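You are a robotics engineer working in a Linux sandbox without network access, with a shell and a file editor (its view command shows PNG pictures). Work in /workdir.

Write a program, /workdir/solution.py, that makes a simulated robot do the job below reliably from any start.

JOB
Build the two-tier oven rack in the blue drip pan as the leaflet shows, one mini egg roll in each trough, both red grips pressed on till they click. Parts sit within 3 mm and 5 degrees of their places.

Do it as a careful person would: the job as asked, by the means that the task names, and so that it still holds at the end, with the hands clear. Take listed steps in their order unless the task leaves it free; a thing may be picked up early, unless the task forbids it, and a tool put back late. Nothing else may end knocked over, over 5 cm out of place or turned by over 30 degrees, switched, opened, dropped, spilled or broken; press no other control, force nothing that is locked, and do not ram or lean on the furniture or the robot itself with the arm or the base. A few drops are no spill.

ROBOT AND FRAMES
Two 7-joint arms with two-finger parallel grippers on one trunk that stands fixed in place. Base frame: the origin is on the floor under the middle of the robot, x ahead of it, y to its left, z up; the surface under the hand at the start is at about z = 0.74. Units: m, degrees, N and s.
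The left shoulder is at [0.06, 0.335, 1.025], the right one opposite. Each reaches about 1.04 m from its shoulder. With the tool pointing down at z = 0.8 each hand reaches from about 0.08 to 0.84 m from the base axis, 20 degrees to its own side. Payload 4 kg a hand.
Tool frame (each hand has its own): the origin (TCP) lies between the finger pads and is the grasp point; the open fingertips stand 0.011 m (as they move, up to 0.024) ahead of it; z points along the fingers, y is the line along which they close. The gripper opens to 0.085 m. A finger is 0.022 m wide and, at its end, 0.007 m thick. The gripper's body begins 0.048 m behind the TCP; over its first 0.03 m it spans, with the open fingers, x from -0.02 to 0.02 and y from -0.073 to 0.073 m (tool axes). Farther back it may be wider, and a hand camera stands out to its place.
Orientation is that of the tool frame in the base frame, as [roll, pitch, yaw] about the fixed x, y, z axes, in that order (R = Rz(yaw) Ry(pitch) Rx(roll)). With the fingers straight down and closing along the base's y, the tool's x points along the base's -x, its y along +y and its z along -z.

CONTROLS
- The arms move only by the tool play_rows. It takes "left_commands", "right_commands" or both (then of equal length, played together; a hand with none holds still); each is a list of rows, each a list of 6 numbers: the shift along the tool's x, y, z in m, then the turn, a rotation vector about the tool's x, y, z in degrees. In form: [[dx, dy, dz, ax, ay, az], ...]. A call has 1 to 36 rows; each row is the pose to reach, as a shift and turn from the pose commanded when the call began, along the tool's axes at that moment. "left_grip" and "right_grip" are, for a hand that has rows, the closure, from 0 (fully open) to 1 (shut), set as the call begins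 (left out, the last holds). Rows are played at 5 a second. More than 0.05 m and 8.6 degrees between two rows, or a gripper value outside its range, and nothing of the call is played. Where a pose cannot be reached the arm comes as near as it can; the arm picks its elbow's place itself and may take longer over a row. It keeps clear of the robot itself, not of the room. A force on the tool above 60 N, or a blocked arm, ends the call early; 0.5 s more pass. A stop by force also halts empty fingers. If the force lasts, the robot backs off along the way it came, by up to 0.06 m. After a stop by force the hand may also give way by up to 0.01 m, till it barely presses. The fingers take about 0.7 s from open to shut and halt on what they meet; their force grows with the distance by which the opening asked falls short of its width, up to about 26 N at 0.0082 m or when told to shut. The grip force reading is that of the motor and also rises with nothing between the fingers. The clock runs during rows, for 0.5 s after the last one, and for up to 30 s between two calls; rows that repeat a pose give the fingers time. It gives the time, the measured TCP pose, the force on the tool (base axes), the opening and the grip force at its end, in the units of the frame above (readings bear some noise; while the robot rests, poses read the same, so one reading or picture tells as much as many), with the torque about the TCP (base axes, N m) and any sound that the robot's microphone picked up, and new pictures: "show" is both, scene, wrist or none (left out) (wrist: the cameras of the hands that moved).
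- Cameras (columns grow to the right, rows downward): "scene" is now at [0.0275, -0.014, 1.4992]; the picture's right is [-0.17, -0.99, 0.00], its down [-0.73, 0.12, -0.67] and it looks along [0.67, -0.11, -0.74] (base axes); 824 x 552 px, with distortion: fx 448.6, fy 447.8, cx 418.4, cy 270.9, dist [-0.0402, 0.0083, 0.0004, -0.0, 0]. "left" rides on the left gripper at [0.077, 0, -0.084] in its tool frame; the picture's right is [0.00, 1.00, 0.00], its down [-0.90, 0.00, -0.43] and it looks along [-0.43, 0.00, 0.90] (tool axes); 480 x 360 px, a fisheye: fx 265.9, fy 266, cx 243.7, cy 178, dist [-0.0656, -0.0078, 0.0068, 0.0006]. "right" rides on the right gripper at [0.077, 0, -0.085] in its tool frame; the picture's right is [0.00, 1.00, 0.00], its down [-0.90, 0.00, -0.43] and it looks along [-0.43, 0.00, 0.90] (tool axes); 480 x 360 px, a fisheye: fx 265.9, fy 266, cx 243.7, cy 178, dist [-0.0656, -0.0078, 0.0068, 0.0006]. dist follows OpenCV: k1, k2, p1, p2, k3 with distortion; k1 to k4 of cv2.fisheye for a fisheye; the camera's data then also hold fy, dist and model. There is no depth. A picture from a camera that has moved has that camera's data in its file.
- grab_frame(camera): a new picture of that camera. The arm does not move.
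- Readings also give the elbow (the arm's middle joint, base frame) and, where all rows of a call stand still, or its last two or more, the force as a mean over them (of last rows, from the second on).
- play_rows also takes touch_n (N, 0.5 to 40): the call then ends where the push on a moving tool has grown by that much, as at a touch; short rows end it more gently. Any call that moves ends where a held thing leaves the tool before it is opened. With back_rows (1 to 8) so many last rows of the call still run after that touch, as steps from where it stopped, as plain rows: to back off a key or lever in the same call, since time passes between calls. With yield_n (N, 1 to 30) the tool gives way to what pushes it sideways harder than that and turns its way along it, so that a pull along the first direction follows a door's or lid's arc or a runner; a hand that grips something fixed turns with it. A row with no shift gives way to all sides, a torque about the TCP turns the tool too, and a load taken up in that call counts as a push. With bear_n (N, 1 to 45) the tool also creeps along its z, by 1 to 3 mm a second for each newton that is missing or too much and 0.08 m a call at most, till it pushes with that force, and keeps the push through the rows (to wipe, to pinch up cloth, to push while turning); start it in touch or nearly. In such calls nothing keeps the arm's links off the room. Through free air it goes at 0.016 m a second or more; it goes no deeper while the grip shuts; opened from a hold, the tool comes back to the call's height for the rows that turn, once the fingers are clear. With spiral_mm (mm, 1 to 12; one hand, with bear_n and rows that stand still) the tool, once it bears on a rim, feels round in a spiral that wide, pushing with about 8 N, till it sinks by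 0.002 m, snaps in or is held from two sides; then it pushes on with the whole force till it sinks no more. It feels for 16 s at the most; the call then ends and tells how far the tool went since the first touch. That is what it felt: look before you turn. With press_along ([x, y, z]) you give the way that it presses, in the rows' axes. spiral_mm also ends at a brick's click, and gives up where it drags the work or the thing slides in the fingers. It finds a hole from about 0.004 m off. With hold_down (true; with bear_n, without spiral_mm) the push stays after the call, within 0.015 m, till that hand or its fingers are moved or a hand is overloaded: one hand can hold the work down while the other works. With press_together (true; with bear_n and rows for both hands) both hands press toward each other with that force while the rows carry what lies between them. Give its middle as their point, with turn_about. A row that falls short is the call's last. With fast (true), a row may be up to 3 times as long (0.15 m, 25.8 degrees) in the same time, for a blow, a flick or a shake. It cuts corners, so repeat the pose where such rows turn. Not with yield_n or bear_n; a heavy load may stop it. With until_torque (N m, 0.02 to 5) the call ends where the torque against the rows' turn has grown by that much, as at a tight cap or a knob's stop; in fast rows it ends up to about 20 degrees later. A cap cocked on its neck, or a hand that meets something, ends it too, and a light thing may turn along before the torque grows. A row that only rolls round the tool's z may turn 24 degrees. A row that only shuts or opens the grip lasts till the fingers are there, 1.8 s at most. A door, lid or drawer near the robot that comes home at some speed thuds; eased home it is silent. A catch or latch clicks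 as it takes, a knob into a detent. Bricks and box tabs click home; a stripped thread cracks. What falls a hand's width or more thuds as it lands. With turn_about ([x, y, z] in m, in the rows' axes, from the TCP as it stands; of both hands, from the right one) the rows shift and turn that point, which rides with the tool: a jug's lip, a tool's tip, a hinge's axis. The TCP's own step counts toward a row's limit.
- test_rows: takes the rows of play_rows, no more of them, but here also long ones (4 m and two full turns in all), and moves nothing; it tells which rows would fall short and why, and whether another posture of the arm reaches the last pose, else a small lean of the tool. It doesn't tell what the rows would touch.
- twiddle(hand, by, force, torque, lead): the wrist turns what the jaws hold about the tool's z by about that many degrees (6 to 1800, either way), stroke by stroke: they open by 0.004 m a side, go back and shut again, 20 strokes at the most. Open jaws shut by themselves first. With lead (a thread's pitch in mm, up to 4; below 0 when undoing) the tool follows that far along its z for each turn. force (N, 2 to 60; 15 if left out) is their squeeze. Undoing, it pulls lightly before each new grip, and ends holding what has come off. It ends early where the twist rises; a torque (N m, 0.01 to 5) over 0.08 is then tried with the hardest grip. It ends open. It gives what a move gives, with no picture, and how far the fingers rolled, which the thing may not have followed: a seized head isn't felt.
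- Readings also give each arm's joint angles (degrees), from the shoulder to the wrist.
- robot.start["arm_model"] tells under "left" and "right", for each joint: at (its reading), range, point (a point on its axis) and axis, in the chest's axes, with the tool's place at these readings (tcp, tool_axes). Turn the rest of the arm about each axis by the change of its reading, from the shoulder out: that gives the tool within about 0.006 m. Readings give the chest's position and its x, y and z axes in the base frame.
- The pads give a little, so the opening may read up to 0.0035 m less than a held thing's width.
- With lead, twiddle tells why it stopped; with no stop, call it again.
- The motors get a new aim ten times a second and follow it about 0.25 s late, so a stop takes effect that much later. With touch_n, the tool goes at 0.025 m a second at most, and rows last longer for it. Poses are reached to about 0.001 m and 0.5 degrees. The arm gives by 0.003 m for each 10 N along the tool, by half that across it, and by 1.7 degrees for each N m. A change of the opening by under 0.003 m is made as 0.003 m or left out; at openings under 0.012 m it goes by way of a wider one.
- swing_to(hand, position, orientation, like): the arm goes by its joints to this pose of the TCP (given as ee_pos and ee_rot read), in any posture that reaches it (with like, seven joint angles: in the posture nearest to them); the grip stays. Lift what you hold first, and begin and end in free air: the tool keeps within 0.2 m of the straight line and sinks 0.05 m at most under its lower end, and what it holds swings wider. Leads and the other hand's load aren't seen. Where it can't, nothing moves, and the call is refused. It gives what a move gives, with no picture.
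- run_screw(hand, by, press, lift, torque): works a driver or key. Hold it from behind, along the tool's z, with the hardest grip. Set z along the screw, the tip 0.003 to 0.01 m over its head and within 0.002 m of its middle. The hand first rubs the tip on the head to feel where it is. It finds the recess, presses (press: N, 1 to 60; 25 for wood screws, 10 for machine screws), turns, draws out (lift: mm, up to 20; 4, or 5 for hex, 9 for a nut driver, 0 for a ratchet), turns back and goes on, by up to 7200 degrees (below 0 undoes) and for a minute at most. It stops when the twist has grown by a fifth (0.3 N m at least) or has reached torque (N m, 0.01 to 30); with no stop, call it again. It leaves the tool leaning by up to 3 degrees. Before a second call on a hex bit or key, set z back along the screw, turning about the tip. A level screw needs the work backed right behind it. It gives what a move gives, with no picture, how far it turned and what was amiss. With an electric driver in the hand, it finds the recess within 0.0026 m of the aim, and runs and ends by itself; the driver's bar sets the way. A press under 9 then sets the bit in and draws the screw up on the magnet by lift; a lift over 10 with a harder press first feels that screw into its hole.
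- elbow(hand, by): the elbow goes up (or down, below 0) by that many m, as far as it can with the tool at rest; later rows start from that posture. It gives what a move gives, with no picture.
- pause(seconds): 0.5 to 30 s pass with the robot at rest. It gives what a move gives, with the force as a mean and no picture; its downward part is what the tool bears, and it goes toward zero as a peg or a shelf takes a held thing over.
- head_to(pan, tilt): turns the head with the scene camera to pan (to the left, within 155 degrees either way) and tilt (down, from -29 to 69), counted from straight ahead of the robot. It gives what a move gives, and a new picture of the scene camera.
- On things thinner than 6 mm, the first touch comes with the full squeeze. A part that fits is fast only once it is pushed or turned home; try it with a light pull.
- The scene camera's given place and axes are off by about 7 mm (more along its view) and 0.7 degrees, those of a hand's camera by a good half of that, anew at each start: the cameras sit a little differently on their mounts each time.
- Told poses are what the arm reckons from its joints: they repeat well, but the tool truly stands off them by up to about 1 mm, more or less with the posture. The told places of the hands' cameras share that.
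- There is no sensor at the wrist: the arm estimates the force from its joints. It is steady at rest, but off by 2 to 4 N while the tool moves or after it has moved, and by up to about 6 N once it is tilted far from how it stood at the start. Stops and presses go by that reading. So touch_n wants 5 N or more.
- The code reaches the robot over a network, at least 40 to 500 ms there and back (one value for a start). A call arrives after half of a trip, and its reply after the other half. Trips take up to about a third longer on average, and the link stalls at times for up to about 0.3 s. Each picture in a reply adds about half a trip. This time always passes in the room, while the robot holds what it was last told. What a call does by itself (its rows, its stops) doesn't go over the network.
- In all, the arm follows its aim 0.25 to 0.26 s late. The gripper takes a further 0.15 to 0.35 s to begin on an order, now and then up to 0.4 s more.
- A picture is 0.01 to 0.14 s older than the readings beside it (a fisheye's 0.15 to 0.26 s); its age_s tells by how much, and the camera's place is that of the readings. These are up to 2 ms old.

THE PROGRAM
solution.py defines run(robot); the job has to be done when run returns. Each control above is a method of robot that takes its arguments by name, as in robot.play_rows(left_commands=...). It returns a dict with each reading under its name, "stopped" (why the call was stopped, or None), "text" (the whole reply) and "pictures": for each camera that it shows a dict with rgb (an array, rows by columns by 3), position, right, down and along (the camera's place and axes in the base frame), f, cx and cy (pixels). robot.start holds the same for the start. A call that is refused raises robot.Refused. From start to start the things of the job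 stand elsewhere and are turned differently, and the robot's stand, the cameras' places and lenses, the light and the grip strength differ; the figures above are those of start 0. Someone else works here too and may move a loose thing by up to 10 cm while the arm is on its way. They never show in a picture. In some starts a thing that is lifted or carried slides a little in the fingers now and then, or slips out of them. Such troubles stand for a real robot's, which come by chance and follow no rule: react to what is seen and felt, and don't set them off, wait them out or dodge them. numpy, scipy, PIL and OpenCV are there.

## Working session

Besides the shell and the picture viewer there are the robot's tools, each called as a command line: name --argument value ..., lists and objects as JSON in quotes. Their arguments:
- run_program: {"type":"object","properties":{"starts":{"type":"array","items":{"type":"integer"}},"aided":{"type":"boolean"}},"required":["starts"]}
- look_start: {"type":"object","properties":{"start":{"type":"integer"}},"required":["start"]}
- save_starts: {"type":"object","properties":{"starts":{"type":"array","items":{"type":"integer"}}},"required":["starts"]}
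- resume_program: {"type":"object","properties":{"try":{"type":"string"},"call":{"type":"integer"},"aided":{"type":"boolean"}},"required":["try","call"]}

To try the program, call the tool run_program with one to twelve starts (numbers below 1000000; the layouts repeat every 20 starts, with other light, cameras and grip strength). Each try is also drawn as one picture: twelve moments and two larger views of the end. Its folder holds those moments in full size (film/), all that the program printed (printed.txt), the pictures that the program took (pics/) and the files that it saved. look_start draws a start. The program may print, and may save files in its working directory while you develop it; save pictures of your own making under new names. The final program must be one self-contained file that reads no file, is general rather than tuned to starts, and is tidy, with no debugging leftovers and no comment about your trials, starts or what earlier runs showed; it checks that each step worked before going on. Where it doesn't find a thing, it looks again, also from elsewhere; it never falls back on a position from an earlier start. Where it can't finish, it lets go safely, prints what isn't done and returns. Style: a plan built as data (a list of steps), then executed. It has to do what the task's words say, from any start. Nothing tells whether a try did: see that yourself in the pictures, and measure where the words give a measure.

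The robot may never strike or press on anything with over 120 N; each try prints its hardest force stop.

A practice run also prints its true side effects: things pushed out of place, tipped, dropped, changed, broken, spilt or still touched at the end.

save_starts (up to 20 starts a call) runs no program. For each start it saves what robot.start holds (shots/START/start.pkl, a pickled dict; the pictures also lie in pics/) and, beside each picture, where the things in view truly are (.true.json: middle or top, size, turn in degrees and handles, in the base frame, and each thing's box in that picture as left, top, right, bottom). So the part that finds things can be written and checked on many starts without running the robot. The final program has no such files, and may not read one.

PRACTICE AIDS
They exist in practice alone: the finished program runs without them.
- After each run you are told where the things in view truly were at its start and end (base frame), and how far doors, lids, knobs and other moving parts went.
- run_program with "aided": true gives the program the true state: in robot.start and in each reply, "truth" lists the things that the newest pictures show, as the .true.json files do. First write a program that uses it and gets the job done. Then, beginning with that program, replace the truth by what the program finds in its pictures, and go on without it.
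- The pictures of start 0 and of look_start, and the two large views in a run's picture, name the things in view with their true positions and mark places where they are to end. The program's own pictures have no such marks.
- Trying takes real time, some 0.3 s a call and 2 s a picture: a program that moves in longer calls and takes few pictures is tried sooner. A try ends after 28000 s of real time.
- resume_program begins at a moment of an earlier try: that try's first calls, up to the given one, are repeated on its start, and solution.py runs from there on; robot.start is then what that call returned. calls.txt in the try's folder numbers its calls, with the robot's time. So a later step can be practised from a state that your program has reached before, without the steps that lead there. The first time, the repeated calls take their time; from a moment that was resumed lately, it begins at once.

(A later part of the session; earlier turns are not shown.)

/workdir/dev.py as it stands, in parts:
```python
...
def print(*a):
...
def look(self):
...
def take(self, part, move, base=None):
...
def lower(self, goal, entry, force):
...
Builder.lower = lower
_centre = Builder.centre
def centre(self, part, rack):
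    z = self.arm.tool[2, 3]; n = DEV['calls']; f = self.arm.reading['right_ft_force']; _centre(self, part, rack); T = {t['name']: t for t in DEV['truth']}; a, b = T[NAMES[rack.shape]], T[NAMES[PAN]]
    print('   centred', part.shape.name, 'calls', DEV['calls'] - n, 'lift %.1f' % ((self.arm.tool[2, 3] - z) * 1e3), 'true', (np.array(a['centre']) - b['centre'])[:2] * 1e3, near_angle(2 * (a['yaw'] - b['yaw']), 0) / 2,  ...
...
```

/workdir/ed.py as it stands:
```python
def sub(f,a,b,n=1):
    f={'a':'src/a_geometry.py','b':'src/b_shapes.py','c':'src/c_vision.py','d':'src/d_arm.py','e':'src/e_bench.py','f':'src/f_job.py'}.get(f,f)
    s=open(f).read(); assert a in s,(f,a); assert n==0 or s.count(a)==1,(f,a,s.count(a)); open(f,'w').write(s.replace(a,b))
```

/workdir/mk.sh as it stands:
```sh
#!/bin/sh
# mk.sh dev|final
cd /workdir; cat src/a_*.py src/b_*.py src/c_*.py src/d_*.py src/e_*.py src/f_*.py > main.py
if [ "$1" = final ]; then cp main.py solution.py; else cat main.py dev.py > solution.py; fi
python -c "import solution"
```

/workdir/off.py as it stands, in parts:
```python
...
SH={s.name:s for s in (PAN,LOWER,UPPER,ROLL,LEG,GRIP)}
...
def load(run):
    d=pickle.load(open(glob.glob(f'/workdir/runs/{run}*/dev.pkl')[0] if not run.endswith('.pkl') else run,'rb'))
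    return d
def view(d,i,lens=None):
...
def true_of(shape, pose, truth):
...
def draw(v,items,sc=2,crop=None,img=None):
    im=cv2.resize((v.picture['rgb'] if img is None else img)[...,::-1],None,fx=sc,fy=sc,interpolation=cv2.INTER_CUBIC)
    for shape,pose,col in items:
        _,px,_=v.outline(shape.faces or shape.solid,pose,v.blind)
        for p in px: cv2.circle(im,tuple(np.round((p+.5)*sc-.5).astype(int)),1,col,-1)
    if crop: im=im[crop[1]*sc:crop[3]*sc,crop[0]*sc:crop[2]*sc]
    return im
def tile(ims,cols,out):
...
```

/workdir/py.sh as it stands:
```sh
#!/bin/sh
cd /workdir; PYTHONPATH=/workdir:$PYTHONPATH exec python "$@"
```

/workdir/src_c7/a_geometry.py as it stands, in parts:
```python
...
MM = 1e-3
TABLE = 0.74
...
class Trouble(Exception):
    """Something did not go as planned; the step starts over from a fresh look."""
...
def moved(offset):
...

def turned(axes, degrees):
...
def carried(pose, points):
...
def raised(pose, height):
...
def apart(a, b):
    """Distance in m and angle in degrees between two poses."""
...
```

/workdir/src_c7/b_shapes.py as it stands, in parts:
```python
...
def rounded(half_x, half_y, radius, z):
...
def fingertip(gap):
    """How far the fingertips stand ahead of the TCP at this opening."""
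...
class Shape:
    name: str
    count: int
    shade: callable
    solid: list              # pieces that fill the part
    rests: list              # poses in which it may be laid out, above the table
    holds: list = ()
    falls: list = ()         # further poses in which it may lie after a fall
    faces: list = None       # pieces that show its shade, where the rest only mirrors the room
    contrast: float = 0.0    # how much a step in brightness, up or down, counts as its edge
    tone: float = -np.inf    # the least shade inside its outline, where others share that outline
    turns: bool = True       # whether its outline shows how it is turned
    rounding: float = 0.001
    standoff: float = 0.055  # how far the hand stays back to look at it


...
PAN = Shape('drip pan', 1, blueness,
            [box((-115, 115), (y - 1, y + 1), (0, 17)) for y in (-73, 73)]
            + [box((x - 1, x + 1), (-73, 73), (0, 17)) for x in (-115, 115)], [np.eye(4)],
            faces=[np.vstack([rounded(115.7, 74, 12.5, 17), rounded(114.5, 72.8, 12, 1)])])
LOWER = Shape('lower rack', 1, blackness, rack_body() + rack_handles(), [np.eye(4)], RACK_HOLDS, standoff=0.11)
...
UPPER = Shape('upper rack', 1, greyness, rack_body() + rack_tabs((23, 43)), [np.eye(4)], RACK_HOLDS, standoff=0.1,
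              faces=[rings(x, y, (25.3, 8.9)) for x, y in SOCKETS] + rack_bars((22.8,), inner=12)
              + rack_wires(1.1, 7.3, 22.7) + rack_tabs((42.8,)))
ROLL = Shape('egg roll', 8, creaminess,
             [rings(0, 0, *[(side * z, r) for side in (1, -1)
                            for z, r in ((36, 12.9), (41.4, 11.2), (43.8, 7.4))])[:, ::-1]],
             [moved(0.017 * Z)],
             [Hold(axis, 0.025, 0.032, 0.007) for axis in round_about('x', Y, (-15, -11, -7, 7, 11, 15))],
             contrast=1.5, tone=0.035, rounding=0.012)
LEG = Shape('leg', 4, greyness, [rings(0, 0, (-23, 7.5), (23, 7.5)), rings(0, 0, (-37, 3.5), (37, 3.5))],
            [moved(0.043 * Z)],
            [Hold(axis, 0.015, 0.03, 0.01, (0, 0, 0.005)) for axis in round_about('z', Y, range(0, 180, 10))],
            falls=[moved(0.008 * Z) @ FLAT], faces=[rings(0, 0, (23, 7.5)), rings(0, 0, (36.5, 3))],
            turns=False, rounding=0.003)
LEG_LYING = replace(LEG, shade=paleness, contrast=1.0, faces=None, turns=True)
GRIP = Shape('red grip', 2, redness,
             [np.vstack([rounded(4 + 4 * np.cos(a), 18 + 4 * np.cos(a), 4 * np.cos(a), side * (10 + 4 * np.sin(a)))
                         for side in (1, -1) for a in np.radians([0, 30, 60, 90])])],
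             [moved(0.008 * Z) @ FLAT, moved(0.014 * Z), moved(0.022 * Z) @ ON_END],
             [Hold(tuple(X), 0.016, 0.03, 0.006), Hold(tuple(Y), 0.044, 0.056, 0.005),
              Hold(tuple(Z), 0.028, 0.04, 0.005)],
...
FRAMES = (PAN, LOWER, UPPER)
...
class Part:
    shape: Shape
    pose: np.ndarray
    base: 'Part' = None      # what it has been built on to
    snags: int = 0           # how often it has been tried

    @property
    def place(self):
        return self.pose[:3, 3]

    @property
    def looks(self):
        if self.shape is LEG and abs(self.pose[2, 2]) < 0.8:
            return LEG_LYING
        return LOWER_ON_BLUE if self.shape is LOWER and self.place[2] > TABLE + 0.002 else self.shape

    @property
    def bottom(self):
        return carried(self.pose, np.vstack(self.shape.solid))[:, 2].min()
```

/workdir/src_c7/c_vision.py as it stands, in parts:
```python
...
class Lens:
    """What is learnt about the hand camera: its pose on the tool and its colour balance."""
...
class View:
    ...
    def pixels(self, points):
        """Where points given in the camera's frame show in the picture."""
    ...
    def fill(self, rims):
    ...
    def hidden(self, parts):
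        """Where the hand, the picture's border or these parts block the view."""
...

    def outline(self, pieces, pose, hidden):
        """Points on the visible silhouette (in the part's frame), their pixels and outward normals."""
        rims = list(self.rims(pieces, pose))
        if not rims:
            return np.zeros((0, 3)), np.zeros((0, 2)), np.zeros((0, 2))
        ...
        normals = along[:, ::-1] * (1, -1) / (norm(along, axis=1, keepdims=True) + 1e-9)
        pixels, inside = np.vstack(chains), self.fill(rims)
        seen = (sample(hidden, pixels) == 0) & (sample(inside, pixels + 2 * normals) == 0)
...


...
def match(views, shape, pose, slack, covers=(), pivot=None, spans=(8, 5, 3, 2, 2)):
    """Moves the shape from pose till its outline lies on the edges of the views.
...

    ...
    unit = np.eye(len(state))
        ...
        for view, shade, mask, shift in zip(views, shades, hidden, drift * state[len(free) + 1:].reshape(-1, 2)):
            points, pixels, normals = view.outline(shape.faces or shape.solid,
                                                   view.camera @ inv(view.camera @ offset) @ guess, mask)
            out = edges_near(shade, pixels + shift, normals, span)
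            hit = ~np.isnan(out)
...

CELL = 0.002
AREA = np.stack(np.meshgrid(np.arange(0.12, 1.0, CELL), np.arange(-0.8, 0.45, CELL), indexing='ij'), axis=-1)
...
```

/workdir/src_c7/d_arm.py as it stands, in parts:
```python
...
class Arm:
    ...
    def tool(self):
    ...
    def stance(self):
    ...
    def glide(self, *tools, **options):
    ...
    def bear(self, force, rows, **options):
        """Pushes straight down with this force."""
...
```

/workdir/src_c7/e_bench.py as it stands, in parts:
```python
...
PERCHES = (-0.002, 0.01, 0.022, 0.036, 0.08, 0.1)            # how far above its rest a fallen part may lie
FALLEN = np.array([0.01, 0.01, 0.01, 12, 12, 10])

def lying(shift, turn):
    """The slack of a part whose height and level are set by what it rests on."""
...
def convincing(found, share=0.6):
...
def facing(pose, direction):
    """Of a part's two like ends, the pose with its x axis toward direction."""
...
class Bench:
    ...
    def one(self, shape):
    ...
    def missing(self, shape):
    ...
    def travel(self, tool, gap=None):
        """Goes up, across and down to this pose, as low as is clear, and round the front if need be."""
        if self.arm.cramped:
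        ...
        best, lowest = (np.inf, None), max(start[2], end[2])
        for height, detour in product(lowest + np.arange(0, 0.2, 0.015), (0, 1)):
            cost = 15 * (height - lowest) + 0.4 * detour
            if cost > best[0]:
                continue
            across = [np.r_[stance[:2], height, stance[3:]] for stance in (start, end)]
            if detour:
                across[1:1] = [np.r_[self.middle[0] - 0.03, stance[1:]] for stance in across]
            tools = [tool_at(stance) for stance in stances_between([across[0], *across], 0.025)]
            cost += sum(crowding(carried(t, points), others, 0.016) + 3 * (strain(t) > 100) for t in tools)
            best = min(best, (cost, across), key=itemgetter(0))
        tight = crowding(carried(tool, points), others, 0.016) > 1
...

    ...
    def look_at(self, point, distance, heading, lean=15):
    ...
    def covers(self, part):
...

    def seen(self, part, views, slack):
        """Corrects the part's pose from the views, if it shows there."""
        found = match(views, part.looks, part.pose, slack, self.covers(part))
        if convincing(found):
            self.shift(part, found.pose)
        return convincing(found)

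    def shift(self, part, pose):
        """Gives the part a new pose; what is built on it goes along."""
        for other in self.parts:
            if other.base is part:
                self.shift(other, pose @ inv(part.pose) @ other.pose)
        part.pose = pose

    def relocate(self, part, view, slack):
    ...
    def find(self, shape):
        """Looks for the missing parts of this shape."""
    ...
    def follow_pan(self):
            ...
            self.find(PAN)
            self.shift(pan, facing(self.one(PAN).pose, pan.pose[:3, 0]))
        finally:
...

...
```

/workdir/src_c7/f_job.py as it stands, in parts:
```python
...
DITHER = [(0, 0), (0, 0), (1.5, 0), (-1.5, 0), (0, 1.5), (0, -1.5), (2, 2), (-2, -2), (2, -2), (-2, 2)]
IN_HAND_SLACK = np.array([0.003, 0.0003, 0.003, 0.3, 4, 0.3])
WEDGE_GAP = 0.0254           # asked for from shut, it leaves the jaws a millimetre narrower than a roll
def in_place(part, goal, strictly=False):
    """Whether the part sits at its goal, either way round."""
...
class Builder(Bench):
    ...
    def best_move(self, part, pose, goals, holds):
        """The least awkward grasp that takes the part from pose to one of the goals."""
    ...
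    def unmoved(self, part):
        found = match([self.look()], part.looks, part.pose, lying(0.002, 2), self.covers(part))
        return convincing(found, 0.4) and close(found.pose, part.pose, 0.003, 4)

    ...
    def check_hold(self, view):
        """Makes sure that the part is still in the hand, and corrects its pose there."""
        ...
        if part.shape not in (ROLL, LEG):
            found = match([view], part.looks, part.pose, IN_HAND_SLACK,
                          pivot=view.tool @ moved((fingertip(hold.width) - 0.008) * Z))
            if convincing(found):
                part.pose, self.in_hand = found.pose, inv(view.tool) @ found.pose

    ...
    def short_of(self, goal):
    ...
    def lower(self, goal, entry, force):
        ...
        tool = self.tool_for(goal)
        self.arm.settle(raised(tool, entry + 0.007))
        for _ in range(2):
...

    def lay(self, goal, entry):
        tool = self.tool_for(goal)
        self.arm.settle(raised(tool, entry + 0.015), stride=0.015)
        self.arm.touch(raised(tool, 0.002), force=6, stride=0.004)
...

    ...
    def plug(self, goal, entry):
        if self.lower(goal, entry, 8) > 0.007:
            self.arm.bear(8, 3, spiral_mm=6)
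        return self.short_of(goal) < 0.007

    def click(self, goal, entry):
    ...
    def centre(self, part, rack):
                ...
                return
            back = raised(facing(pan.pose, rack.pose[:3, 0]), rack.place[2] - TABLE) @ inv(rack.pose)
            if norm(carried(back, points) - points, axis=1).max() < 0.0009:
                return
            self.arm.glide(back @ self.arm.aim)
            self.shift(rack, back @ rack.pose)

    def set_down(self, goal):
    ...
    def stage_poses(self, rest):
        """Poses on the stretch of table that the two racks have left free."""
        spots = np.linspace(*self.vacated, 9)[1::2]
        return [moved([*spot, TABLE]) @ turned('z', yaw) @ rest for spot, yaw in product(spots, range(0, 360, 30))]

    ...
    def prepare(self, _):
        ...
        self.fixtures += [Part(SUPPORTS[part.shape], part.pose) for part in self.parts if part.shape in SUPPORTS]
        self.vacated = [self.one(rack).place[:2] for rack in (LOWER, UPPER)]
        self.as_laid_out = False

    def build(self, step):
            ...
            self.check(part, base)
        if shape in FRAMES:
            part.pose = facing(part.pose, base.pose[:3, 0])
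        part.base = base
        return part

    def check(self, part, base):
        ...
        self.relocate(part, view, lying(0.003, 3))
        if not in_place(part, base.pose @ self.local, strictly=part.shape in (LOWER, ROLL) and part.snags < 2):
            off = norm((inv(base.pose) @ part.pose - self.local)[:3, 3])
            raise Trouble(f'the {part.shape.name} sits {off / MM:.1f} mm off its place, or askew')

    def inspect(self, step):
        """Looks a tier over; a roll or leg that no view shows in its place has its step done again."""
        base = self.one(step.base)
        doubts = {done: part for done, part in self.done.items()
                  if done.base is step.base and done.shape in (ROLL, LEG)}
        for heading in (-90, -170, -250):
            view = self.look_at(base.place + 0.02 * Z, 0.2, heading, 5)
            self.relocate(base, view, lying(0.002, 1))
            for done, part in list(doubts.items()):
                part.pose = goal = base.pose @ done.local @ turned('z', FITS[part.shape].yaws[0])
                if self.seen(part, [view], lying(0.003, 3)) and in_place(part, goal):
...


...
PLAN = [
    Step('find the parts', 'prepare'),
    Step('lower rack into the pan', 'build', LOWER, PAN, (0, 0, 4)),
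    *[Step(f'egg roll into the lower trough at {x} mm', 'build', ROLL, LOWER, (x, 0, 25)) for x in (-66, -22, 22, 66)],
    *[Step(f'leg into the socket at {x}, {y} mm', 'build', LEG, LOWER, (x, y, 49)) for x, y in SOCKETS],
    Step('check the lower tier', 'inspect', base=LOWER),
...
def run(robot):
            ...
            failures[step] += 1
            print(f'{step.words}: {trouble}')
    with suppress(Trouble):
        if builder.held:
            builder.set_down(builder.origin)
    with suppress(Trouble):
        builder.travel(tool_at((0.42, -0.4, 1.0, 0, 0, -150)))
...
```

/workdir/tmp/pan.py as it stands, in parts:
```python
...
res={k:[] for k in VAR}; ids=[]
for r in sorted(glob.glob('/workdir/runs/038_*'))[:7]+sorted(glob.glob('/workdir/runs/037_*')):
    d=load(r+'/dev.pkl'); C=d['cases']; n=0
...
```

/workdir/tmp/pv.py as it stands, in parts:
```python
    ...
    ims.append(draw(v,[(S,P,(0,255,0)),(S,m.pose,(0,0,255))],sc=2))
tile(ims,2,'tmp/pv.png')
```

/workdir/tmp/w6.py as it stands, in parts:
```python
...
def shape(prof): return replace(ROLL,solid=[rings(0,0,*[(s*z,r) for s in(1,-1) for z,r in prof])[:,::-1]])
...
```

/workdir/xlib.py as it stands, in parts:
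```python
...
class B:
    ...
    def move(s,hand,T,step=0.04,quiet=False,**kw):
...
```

```bash
cd /workdir; cat > tmp/e1.py <<'E'
from ed import sub
sub('c','''    def outline(self, pieces, pose, hidden):
        """Points on the visible silhouette (in the part's frame), their pixels and outward normals."""
        rims = list(self.rims(pieces, pose))
''','''    def outline(self, shape, pose, hidden):
        """Points on the visible silhouette (in the part's frame), their pixels and outward normals."""
        rims = list(self.rims(shape.faces or shape.solid, pose))
''')
sub('c','pixels, inside = np.vstack(chains), self.fill(rims)','pixels, inside = np.vstack(chains), self.fill([*rims, *self.rims(shape.glossy, pose)])')
sub('c','''            points, pixels, normals = view.outline(shape.faces or shape.solid,
                                                   view.camera @ inv(view.camera @ offset) @ guess, mask)
''','''            points, pixels, normals = view.outline(shape, view.camera @ inv(view.camera @ offset) @ guess, mask)
''')
sub('b','''    contrast: float = 0.0 ''','''    glossy: list = ()        # pieces that blur the edge of a face behind which they show
    contrast: float = 0.0 ''')
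sub('b','faces=[np.vstack([rounded(115.7, 74, 12.5, 17), rounded(114.5, 72.8, 12, 1)])])','faces=[rounded(115.7, 74, 12.5, 16.5)], glossy=[np.vstack([rounded(115, 73, 12, z) for z in (1, 16)])])')
sub('off.py','v.outline(shape.faces or shape.solid,pose,v.blind)','v.outline(shape,pose,v.blind)')
E
./py.sh tmp/e1.py; ./mk.sh dev; cat > tmp/pan_var.py <<'E'
VAR={f'z{z} d{d}':replace(PAN,faces=[rounded(115.7,74,12.5,z)],glossy=[np.vstack([rounded(115.7,74,12.5,z),rounded(115.7-d,74-d,12.5,1)])]) for z,d in [(17,0),(17,1),(16,0),(16,1),(17,-1)]}
VAR['hyb']=replace(PAN,faces=[np.vstack([rounded(115.7,74,12.5,z) for z in (17,13)])],glossy=[np.vstack([rounded(115.7,74,12.5,z) for z in (17,1)])])
E
time ./py.sh tmp/pan.py | cut -c1-230
```

```text
z17 d0 163 dev from run median: 50/90/97/max [0.43 0.86 1.07 1.7 ] abs [0.77 1.82 2.14] yaw [0.3  0.91] share [0.88 0.97 1.  ] [('037_start19', 59), ('038_start24', 270)]
z17 d1 163 dev from run median: 50/90/97/max [0.46 0.95 1.16 1.88] abs [0.8  1.99 2.58] yaw [0.44 1.08] share [0.88 0.94 1.  ] [('037_start19', 59), ('038_start20', 134)]
z16 d0 163 dev from run median: 50/90/97/max [0.53 1.12 1.37 1.61] abs [0.84 1.79 2.36] yaw [0.34 0.95] share [0.89 0.97 1.  ] [('038_start23', 193), ('037_start19', 59)]
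z16 d1 163 dev from run median: 50/90/97/max [0.52 1.13 1.42 1.89] abs [0.88 2.12 2.69] yaw [0.36 1.27] share [0.8  0.94 1.  ] [('037_start19', 59), ('038_start23', 193)]
z17 d-1 163 dev from run median: 50/90/97/max [0.42 0.89 1.02 1.66] abs [0.76 1.81 2.15] yaw [0.31 0.9 ] share [0.   0.97 1.  ] [('037_start19', 59), ('038_start24', 201)]
hyb 163 dev from run median: 50/90/97/max [0.46 0.99 1.22 1.71] abs [0.78 2.   2.48] yaw [0.32 0.93] share [0.94 0.97 1.  ] [('037_start19', 59), ('038_start20', 134)]
real	0m29.650s
user	0m29.494s
sys	0m0.200s
```

```bash
cd /workdir; ./py.sh - <<'E'
from ed import sub
sub('b','faces=[rounded(115.7, 74, 12.5, 16.5)], glossy=[np.vstack([rounded(115, 73, 12, z) for z in (1, 16)])])','faces=[rounded(115.7, 74, 12.5, 17)], glossy=[np.vstack([rounded(115.7, 74, 12.5, z) for z in (1, 17)])])')
import glob,json,numpy as np
from collections import defaultdict
R=defaultdict(list)
for s in range(20):
    T={}
    for f in glob.glob(f'shots/{s}/pics/*.true.json')+glob.glob(f'shots/{s}/*.true.json'):
        j=json.load(open(f)); j=j if isinstance(j,list) else j.get('things',j)
        for t in j: T[t['name'],tuple(t['centre'])]=t
    P=[t for t in T.values() if 'pan' in t['name'] and 'drip' in t['name']]
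    if not P: continue
    R['PAN'].append([*P[0]['centre'][:2],P[0]['yaw']])
    for t in T.values(): R[t['name']].append([*(np.array(t['centre'])-P[0]['centre'])[:2],t.get('yaw',0)])
for k,v in R.items(): v=np.array(v); print(k,len(v),v.min(0).round(2),v.max(0).round(2))
E
```

```text
PAN 20 [  0.46  -0.33 -99.  ] [ 6.9e-01 -9.0e-02  1.0e+02]
blue drip pan 20 [  0.   0. -99.] [  0.   0. 100.]
black lower rack 20 [  -0.24   -0.35 -100.  ] [-3.00e-02 -2.20e-01  1.15e+02]
silver upper rack 20 [-3.0e-02 -3.3e-01 -1.8e+02] [  0.19  -0.25 167.  ]
rack leg 80 [  -0.21   -0.15 -128.  ] [ -0.12   0.14 -75.  ]
mini egg roll 160 [ -0.2    0.19 -22.  ] [ 0.04  0.45 17.  ]
red grip 20 [  -0.29   -0.21 -172.  ] [ -0.13   0.31 124.  ]
```

```bash
cd /workdir; ./mk.sh dev; cat > tmp/legl.py <<'E'
from off import *
VAR={'cur':LEG,'pale_c1_solid':replace(LEG,shade=paleness,contrast=1.0,faces=None),'pale_c1':replace(LEG,shade=paleness,contrast=1.0),'pale_c1.5':replace(LEG,shade=paleness,contrast=1.5),'grey_c1':replace(LEG,contrast=1.0),'pale':replace(LEG,shade=paleness),'pale_c1.5_solid':replace(LEG,shade=paleness,contrast=1.5,faces=None)}
res={k:[] for k in VAR}; neg={k:[] for k in VAR}
for r in sorted(glob.glob('/workdir/runs/038_*'))[:7]+sorted(glob.glob('/workdir/runs/037_*')):
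    d=load(r+'/dev.pkl')
    for k,c in enumerate(d['cases']):
        if c['shape']=='leg' and len(c['views'])==1 and c['pose'][2,3]>.787 and c['slack'][0]==.003:
            v=view(d,c['views'][0]); cov=[Part(SH[a],p) for a,p in c['covers']]
            e0=true_of(LEG,c['pose'],v.truth)
            if e0 is None or norm(e0[0])>4: continue
            for name,S in VAR.items():
                m=match([v],S,c['pose'],c['slack'],cov); e=true_of(LEG,m.pose,v.truth); res[name].append((norm(e[0][:2]),m.share,m.witnesses))
                if k%2:
                    pan=[p for n,p,b,h in v.rec['parts'] if n=='drip pan'][0]; t=(inv(pan)@c['pose'])[:3,3]
                    m=match([v],S,moved(pan[:3,:3]@(-np.sign(t)*(.03,0,0)))@c['pose'],c['slack'],cov); neg[name].append(m.share*(m.witnesses>0)*(apart(m.pose,moved(pan[:3,:3]@(-np.sign(t)*(.03,0,0)))@c['pose'])[0]<.003))
for k,v in res.items():
    A=np.array(v); print(k,len(A),'err',np.percentile(A[:,0],(50,95,100)),'share',np.percentile(A[:,1]*(A[:,2]>0),(0,3,10,50)),'neg',np.percentile(neg[k],(50,90,100)))
E
./py.sh tmp/legl.py
```

```text
cur 134 err [0.94 2.01 4.45] share [0.   0.   0.   0.79] neg [0.   0.39 0.6 ]
pale_c1_solid 134 err [1.37 2.79 4.66] share [0.   0.   0.5  0.74] neg [0.18 0.44 0.78]
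pale_c1 134 err [0.86 2.43 4.57] share [0.   0.   0.   0.86] neg [0.   0.4  0.71]
pale_c1.5 134 err [0.91 2.18 4.54] share [0.   0.   0.   0.85] neg [0.   0.44 0.69]
grey_c1 134 err [0.92 1.93 4.49] share [0.   0.   0.   0.88] neg [0.   0.5  0.73]
pale 134 err [0.98 2.27 3.96] share [0.   0.   0.   0.56] neg [0.   0.   0.29]
pale_c1.5_solid 134 err [1.31 2.65 4.6 ] share [0.   0.   0.56 0.79] neg [0.24 0.53 0.83]
```

```bash
cd /workdir; cat > tmp/axial.py <<'E'
from off import *
import collections
res=collections.defaultdict(list)
for r in ['038_start20','038_start22','038_start25','037_start8','038_start21','038_start23']:
    d=load(r); n=0
    for c in d['cases']:
        if c['shape']=='egg roll' and len(c['views'])==1 and c['pivot'] is None and c['out'][1]>.6:
            n+=1
            if n%2: continue
            v=view(d,c['views'][0]); cov=[Part(SH[a],p) for a,p in c['covers']]; P=c['out'][0]
            e=true_of(ROLL,P,v.truth)
            if e is None or norm(e[0])>3: continue
            kind='pick' if c['slack'][0]>.005 else 'check' if c['slack'][0]>.0025 else 'unmoved'
            M={s:match([v],ROLL,P@moved(s*MM*X),c['slack'],cov) for s in range(-44,45,4)}
            E={s:(norm(m.pose[:3,3]-P[:3,3])*1e3,m.share) for s,m in M.items()}
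            for s0 in (0,-8,8,-12,12,-20,20):
                for b in (.02,.05):
                    best=max([0,-8,8,-16,16,-24,24],key=lambda s:E[s0+s][1]+b*(s==0))
                    res[kind,b,abs(s0)].append((E[s0+best][0],E[s0][1]))
for k,v in sorted(res.items()):
    A=np.array(v); print(k,len(A),'wrong',(A[:,0]>1.2).sum(),A[A[:,0]>1.2,0][:6],'first share',np.percentile(A[:,1],(0,50,100)))
E
./py.sh tmp/axial.py
```

```text
('check', 0.02, 0) 49 wrong 0 [] first share [0.73 0.95 1.  ]
('check', 0.02, 8) 98 wrong 1 [9.8] first share [0.45 0.76 1.  ]
('check', 0.02, 12) 98 wrong 0 [] first share [0.5  0.73 0.95]
('check', 0.02, 20) 98 wrong 0 [] first share [0.4  0.67 0.92]
('check', 0.05, 0) 49 wrong 0 [] first share [0.73 0.95 1.  ]
('check', 0.05, 8) 98 wrong 1 [9.8] first share [0.45 0.76 1.  ]
('check', 0.05, 12) 98 wrong 2 [11.89 11.09] first share [0.5  0.73 0.95]
('check', 0.05, 20) 98 wrong 1 [16.63] first share [0.4  0.67 0.92]
('pick', 0.02, 0) 25 wrong 0 [] first share [0.87 0.95 1.  ]
('pick', 0.02, 8) 50 wrong 0 [] first share [0.67 0.85 1.  ]
('pick', 0.02, 12) 50 wrong 2 [1.72 1.72] first share [0.59 0.7  0.88]
('pick', 0.02, 20) 50 wrong 1 [1.72] first share [0.53 0.64 0.78]
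('pick', 0.05, 0) 25 wrong 0 [] first share [0.87 0.95 1.  ]
('pick', 0.05, 8) 50 wrong 0 [] first share [0.67 0.85 1.  ]
('pick', 0.05, 12) 50 wrong 2 [1.72 1.72] first share [0.59 0.7  0.88]
('pick', 0.05, 20) 50 wrong 1 [1.72] first share [0.53 0.64 0.78]
('unmoved', 0.02, 0) 24 wrong 0 [] first share [0.85 0.9  0.99]
('unmoved', 0.02, 8) 48 wrong 0 [] first share [0.54 0.74 0.92]
('unmoved', 0.02, 12) 48 wrong 0 [] first share [0.48 0.59 0.84]
('unmoved', 0.02, 20) 48 wrong 0 [] first share [0.34 0.55 0.69]
('unmoved', 0.05, 0) 24 wrong 0 [] first share [0.85 0.9  0.99]
('unmoved', 0.05, 8) 48 wrong 0 [] first share [0.54 0.74 0.92]
('unmoved', 0.05, 12) 48 wrong 1 [3.31] first share [0.48 0.59 0.84]
('unmoved', 0.05, 20) 48 wrong 0 [] first share [0.34 0.55 0.69]
```

```bash
cd /workdir; cat > tmp/legl.py <<'E'
from off import *
import collections
VAR={'cur':LEG,'pale_c1.5':replace(LEG,shade=paleness,contrast=1.5),'grey_c1':replace(LEG,contrast=1.0),'grey_c2':replace(LEG,contrast=2.0),'pale_c1.5_solid':replace(LEG,shade=paleness,contrast=1.5,faces=None)}
res=collections.defaultdict(list); bad=[]
for r in sorted(glob.glob('/workdir/runs/038_*'))[:7]+sorted(glob.glob('/workdir/runs/037_*')):
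    d=load(r+'/dev.pkl')
    for k,c in enumerate(d['cases']):
        if c['shape']=='leg' and len(c['views'])==1 and c['pose'][2,3]>.787 and c['slack'][0]==.003:
            v=view(d,c['views'][0]); cov=[Part(SH[a],p) for a,p in c['covers']]
            e0=true_of(LEG,c['pose'],v.truth)
            if e0 is None or norm(e0[0])>4: continue
            kind='check' if norm(v.tool[:2,3]-c['pose'][:2,3])<.04 and v.tool[2,3]<.88 else 'insp'
            for name,S in VAR.items():
                m=match([v],S,c['pose'],c['slack'],cov); e=true_of(LEG,m.pose,v.truth); res[kind,name].append((norm(e[0][:2]),m.share,m.witnesses))
                if name=='grey_c1' and (m.share<.6 or not m.witnesses) and len(bad)<12 and k%2:
                    px=v.pixels(carried(inv(v.camera),c['pose'][:3,3]+.025*Z)).astype(int).clip(45,(435,315)); v.blind=v.hidden(cov)
                    bad.append(draw(v,[(S,m.pose,(0,0,255))],sc=4,crop=(px[0]-45,px[1]-45,px[0]+45,px[1]+45))); print(kind,r[-11:],v.id,round(m.share,2),m.witnesses,end='; ')
print()
for k,v in sorted(res.items()):
    A=np.array(v); print(k,len(A),'err',np.percentile(A[:,0],(50,95,100)),'share',np.percentile(A[:,1]*(A[:,2]>0),(0,3,10,50)),'fail',((A[:,1]<.6)|(A[:,2]==0)).sum())
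tile(bad,4,'tmp/pv.png')
E
./py.sh tmp/legl.py
```

```text
insp 038_start19 206 0.0 0; insp 038_start19 209 1.0 0; insp 038_start20 201 0.0 0; insp 038_start21 196 0.0 0; insp 038_start21 196 0.0 0; insp 038_start21 198 0.0 0; insp 038_start22 194 0.0 0; insp 038_start22 196 1.0 0; insp 038_start23 199 0.0 0; insp 038_start23 199 1.0 0; insp 038_start23 201 0.0 0; insp 038_start24 201 0.0 0; 
('check', 'cur') 45 err [0.98 1.69 1.92] share [0.38 0.45 0.56 0.77] fail 8
('check', 'grey_c1') 45 err [0.97 1.47 1.94] share [0.5  0.59 0.66 0.89] fail 2
('check', 'grey_c2') 45 err [0.88 1.64 1.8 ] share [0.62 0.73 0.79 0.9 ] fail 0
('check', 'pale_c1.5') 45 err [0.85 1.66 1.8 ] share [0.62 0.71 0.77 0.86] fail 0
('check', 'pale_c1.5_solid') 45 err [1.17 2.07 2.61] share [0.7  0.74 0.76 0.82] fail 0
('insp', 'cur') 89 err [0.89 2.13 4.45] share [0.   0.   0.   0.82] fail 38
('insp', 'grey_c1') 89 err [0.9  2.11 4.49] share [0.   0.   0.   0.88] fail 37
('insp', 'grey_c2') 89 err [0.9  2.09 4.29] share [0.   0.   0.   0.86] fail 38
('insp', 'pale_c1.5') 89 err [0.95 3.05 4.54] share [0.   0.   0.   0.83] fail 38
('insp', 'pale_c1.5_solid') 89 err [1.4  2.79 4.6 ] share [0.   0.   0.   0.76] fail 17
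```

```bash
cd /workdir; cat > tmp/legp.py <<'E'
from off import *
import collections
VAR={'cur':LEG,'grey_c1':replace(LEG,contrast=1.0),'grey_c2':replace(LEG,contrast=2.0)}
res=collections.defaultdict(list)
for r in sorted(glob.glob('/workdir/runs/038_*'))[:7]+sorted(glob.glob('/workdir/runs/037_*')):
    d=load(r+'/dev.pkl'); cache={}
    for k,c in enumerate(d['cases']):
        if c['shape']=='leg' and abs(c['pose'][2,3]-.783)<.001 and max(c['views'])<260:
            vs=[cache.get(i) or cache.setdefault(i,view(d,i,Lens(c['mount'],c['gains'],np.zeros(6)))) for i in c['views']]; cov=[Part(SH[a],p) for a,p in c['covers']]
            T=[t for v in vs for t in v.truth]; e0=true_of(LEG,c['pose'],T)
            if e0 is None: continue
            kind=('multi' if len(vs)>1 else 'pick' if c['slack'][0]>.005 else 'unmoved')+('' if norm(e0[0])<8 else ' false')
            for name,S in VAR.items():
                m=match(vs,S,c['pose'],c['slack'],cov); e=true_of(LEG,m.pose,T); res[kind,name].append((norm(e[0][:2]),m.share,m.witnesses))
for k,v in sorted(res.items()):
    A=np.array(v); print(k,len(A),'err',np.percentile(A[:,0],(50,95,100)),'share',np.percentile(A[:,1]*(A[:,2]>0),(0,10,50,90,100)))
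E
./py.sh tmp/legp.py
```

```text
('multi', 'cur') 56 err [0.74 1.37 1.63] share [0.78 0.87 0.96 0.99 1.  ]
('multi', 'grey_c1') 56 err [0.74 1.37 1.61] share [0.8  0.89 0.97 1.   1.  ]
('multi', 'grey_c2') 56 err [0.76 1.38 1.68] share [0.81 0.9  0.97 1.   1.  ]
('multi false', 'cur') 109 err [388.45 570.76 664.6 ] share [0.   0.   0.33 0.7  1.  ]
('multi false', 'grey_c1') 109 err [389.79 573.35 664.6 ] share [0.   0.   0.42 0.72 1.  ]
('multi false', 'grey_c2') 109 err [389.62 560.5  664.6 ] share [0.   0.   0.5  0.81 1.  ]
('pick', 'cur') 44 err [0.93 2.1  2.2 ] share [0.58 0.73 0.84 0.93 1.  ]
('pick', 'grey_c1') 44 err [0.94 1.88 2.02] share [0.77 0.82 0.93 1.   1.  ]
('pick', 'grey_c2') 44 err [0.85 1.72 1.91] share [0.79 0.86 0.93 1.   1.  ]
('unmoved', 'cur') 42 err [0.9  2.08 2.16] share [0.67 0.71 0.83 0.93 1.  ]
('unmoved', 'grey_c1') 42 err [0.84 1.95 2.05] share [0.69 0.75 0.85 0.94 0.97]
('unmoved', 'grey_c2') 42 err [0.85 1.83 1.86] share [0.71 0.8  0.88 0.96 1.  ]
```

```bash
cd /workdir; cat > tmp/e2.py <<'E'
from ed import sub
# leg look, roll slides
sub('b','''            turns=False, rounding=0.003)''','''            contrast=2.0, turns=False, rounding=0.003)''')
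# relative poses
sub('b','''    shape: Shape
    pose: np.ndarray
    base: 'Part' = None      # what it has been built on to
    snags: int = 0           # how often it has been tried

''','''    shape: Shape
    local: np.ndarray        # its pose on its base or, while it is loose, in the robot's frame
    base: 'Part' = None      # what it has been built on to
    snags: int = 0           # how often it has been tried

    @property
    def pose(self):
        return self.base.pose @ self.local if self.base else self.local

    @pose.setter
    def pose(self, pose):
        self.local = inv(self.base.pose) @ pose if self.base else pose

''')
sub('e','''        found = match(views, part.looks, part.pose, slack, self.covers(part))
        if convincing(found):
            self.shift(part, found.pose)
        return convincing(found)

    def shift(self, part, pose):
        """Gives the part a new pose; what is built on it goes along."""
        for other in self.parts:
            if other.base is part:
                self.shift(other, pose @ inv(part.pose) @ other.pose)
        part.pose = pose
''','''        found = self.sight(part, views, slack)
        if convincing(found):
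            part.pose = found.pose
        return convincing(found)
''')
sub('e','''    def seen(self, part, views, slack):''','''    def sight(self, part, views, slack):
        shifts = np.outer(ROLL_SHIFTS, part.pose[:3, 0]) if part.shape is ROLL else ()
        return best_match(views, part.looks, part.pose, shifts, slack=slack, covers=self.covers(part))

    def seen(self, part, views, slack):''')
sub('e','''FALLEN = np.array''','''ROLL_SHIFTS = (-0.024, -0.016, -0.008, 0.008, 0.016, 0.024)  # along its axis, where its long sides still fit
FALLEN = np.array''')
sub('e','self.shift(pan, facing(self.one(PAN).pose, pan.pose[:3, 0]))','pan.pose = facing(self.one(PAN).pose, pan.pose[:3, 0])')
sub('f','self.shift(rack, back @ rack.pose)','rack.pose = back @ rack.pose')
sub('f','found = match([self.look()], part.looks, part.pose, lying(0.002, 2), self.covers(part))','found = self.sight(part, [self.look()], lying(0.002, 2))')
sub('c','''CELL = 0.002''','''def best_match(views, shape, pose, shifts, **options):
    """The match from pose or, where that is clearly better, from pose moved by one of the shifts."""
    found = match(views, shape, pose, **options)
    if found.share > 0.97:
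        return found
    rivals = [match(views, shape, moved(shift) @ pose, **options) for shift in shifts]
    return max([found, *rivals], key=lambda rival: rival.share * (rival.witnesses > 0) + 0.02 * (rival is found))


CELL = 0.002''')
sub('f','''            found = match([view], part.looks, part.pose, IN_HAND_SLACK,
                          pivot=view.tool @ moved((fingertip(hold.width) - 0.008) * Z))
''','''            found = best_match([view], part.looks, part.pose, (-0.005 * Z, -0.01 * Z), slack=IN_HAND_SLACK,
                               pivot=view.tool @ moved((fingertip(hold.width) - 0.008) * Z))
''')
sub('f','''        if shape in FRAMES:
            part.pose = facing(part.pose, base.pose[:3, 0])
        part.base = base
''','''        pose = facing(part.pose, base.pose[:3, 0]) if shape in FRAMES else part.pose
        part.base, part.pose = base, pose
''')
# gauge
sub('f','raised(tool, entry + 0.007)','raised(tool, entry + 0.015)')
sub('f','''        if self.lower(goal, entry, 8) > 0.007:
            self.arm.bear(8, 3, spiral_mm=6)
        return self.short_of(goal) < 0.007
''','''        if self.lower(goal, entry, 8) > 0.004:
            self.gauge(goal, entry)
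            if self.lower(goal, entry, 8) > 0.007:
                self.arm.bear(8, 3, spiral_mm=6)
        return -0.002 < self.short_of(goal) < 0.007

    def gauge(self, goal, entry):
        """Feels on the rim of the socket how far the leg has slid down in the fingers."""
        self.arm.glide(raised(self.arm.aim, entry + 0.004), stride=0.01)
        inward = (self.one(LOWER).place - goal[:3, 3]) * (1, 1, 0)
        rim = moved(0.007 * inward / norm(inward) + entry * Z) @ goal
        slide = np.clip(self.lower(rim, 0, 8), 0, 0.02)
        self.in_hand = moved(-slide * self.arm.tool[2, :3]) @ self.in_hand
        self.arm.glide(raised(self.arm.aim, 0.005), stride=0.01)
''')
# lanes
sub('e','''        """Goes up, across and down to this pose, as low as is clear, and round the front if need be."""''','''        """Goes up, across and down to this pose, as low as is clear; a load is not carried far over the food."""''')
sub('e','''        for height, detour in product(lowest + np.arange(0, 0.2, 0.015), (0, 1)):
            cost = 15 * (height - lowest) + 0.4 * detour
''','''        for height, lane in product(lowest + np.arange(0, 0.2, 0.015), LANES):
            cost = 15 * (height - lowest) + 0.4 * bool(lane)
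''')
sub('e','''            if detour:
                across[1:1] = [np.r_[self.middle[0] - 0.03, stance[1:]] for stance in across]
''','''            if lane:
                across[1:1] = [np.r_[self.middle[0] - lane, stance[1:]] for stance in across]
''')
sub('e','''            best = min(best, (cost, across), key=itemgetter(0))''','''            if self.held and self.held.shape in (LEG, GRIP):
                cost += 0.25 * sum((abs(t[:3, 3] - self.middle)[:2] < (0.08, 0.09)).all() for t in tools)
            best = min(best, (cost, across), key=itemgetter(0))''')
sub('e','''ROLL_SHIFTS = ''','''LANES = (None, 0.03, 0.13)                                   # detours, this far in front of the pan's middle
ROLL_SHIFTS = ''')
# inspection
sub('f','''        base = self.one(step.base)
        doubts = {done: part for done, part in self.done.items()
                  if done.base is step.base and done.shape in (ROLL, LEG)}
        for heading in (-90, -170, -250):
            view = self.look_at(base.place + 0.02 * Z, 0.2, heading, 5)
''','''        base = self.one(step.base)
        if step.base is LOWER:
            self.uncover()
        doubts = {done: part for done, part in self.done.items()
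                  if done.base is step.base and done.shape in (ROLL, LEG)}
        for heading, distance in INSPECTION:
            view = self.look_at(np.mean([part.place for part in doubts.values()], axis=0), distance, heading, 5)
''')
sub('f','''    def inspect(self, step):''','''    def uncover(self):
        """Lays the upper rack back on the table, if it is in the hand or has come to rest on something else."""
        if not self.held and self.missing(UPPER):
            self.find(UPPER)
        upper = self.one(UPPER)
        if not self.held and upper.place[2] > TABLE + 0.005:
            spots = [pose @ turned('z', yaw) for pose, yaw in product(self.vacated, (0, 180))]
            self.take(upper, self.best_move(upper, upper.pose, spots, UPPER.holds))
            self.origin = self.move.goal
        if self.held:
            self.check_hold(self.look())
            self.set_down(self.origin)

    def inspect(self, step):''')
sub('f','self.vacated = [self.one(rack).place[:2] for rack in (LOWER, UPPER)]','self.vacated = [self.one(rack).pose for rack in (LOWER, UPPER)]')
sub('f','spots = np.linspace(*self.vacated, 9)[1::2]','spots = np.linspace(*self.vacated, 9)[1::2, :2, 3]')
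sub('f','''IN_HAND_SLACK =''','''INSPECTION = [(-90, 0.2), (-170, 0.2), (-250, 0.2), (-130, 0.17), (-210, 0.17)]      # heading and distance
IN_HAND_SLACK =''')
sub('f','''            print(f'{step.words}: {trouble}')
''','''            print(f'{step.words}: {trouble}')
            for check in PLAN:
                if check.action == 'inspect' and check.base is step.base:
                    builder.done.pop(check, None)
''')
E
./py.sh tmp/e2.py; ./mk.sh dev; grep -n "shift(" src/*.py; grep -n "\.pose" dev.py | wc -l
```

```text
9
```

```bash
cd /workdir; cat > tmp/e3.py <<'E'
from ed import sub
sub('f','''            back = raised(facing(pan.pose, rack.pose[:3, 0]), rack.place[2] - TABLE) @ inv(rack.pose)
''','''            back = self.centred(rack) @ inv(rack.pose)
''')
sub('f','''    def centre(self, part, rack):''','''    def centred(self, rack):
        return raised(facing(self.one(PAN).pose, rack.pose[:3, 0]), rack.place[2] - TABLE)

    def centre(self, part, rack):''')
sub('f','''        if not in_place(part, base.pose @ self.local, strictly=part.shape in (LOWER, ROLL) and part.snags < 2):
            off = norm((inv(base.pose) @ part.pose - self.local)[:3, 3])
            raise Trouble(f'the {part.shape.name} sits {off / MM:.1f} mm off its place, or askew')
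''','''        goal = self.centred(part) if part.shape in FRAMES else base.pose @ self.local
        if not in_place(part, goal, strictly=part.shape in (LOWER, ROLL) and part.snags < 2):
            off = norm(part.place - goal[:3, 3])
            raise Trouble(f'the {part.shape.name} sits {off / MM:.1f} mm off its place, or askew')
''')
sub('dev.py','''_centre = Builder.centre''','''_gauge = Builder.gauge
def gauge(self, goal, entry):
    h = self.in_hand.copy(); _gauge(self, goal, entry); print('GAUGED slide %.1f' % (norm((self.in_hand - h)[:3, 3]) * 1e3))
Builder.gauge = gauge
_centre = Builder.centre''')
E
./py.sh tmp/e3.py; ./mk.sh dev
```

```text
(no output)
```

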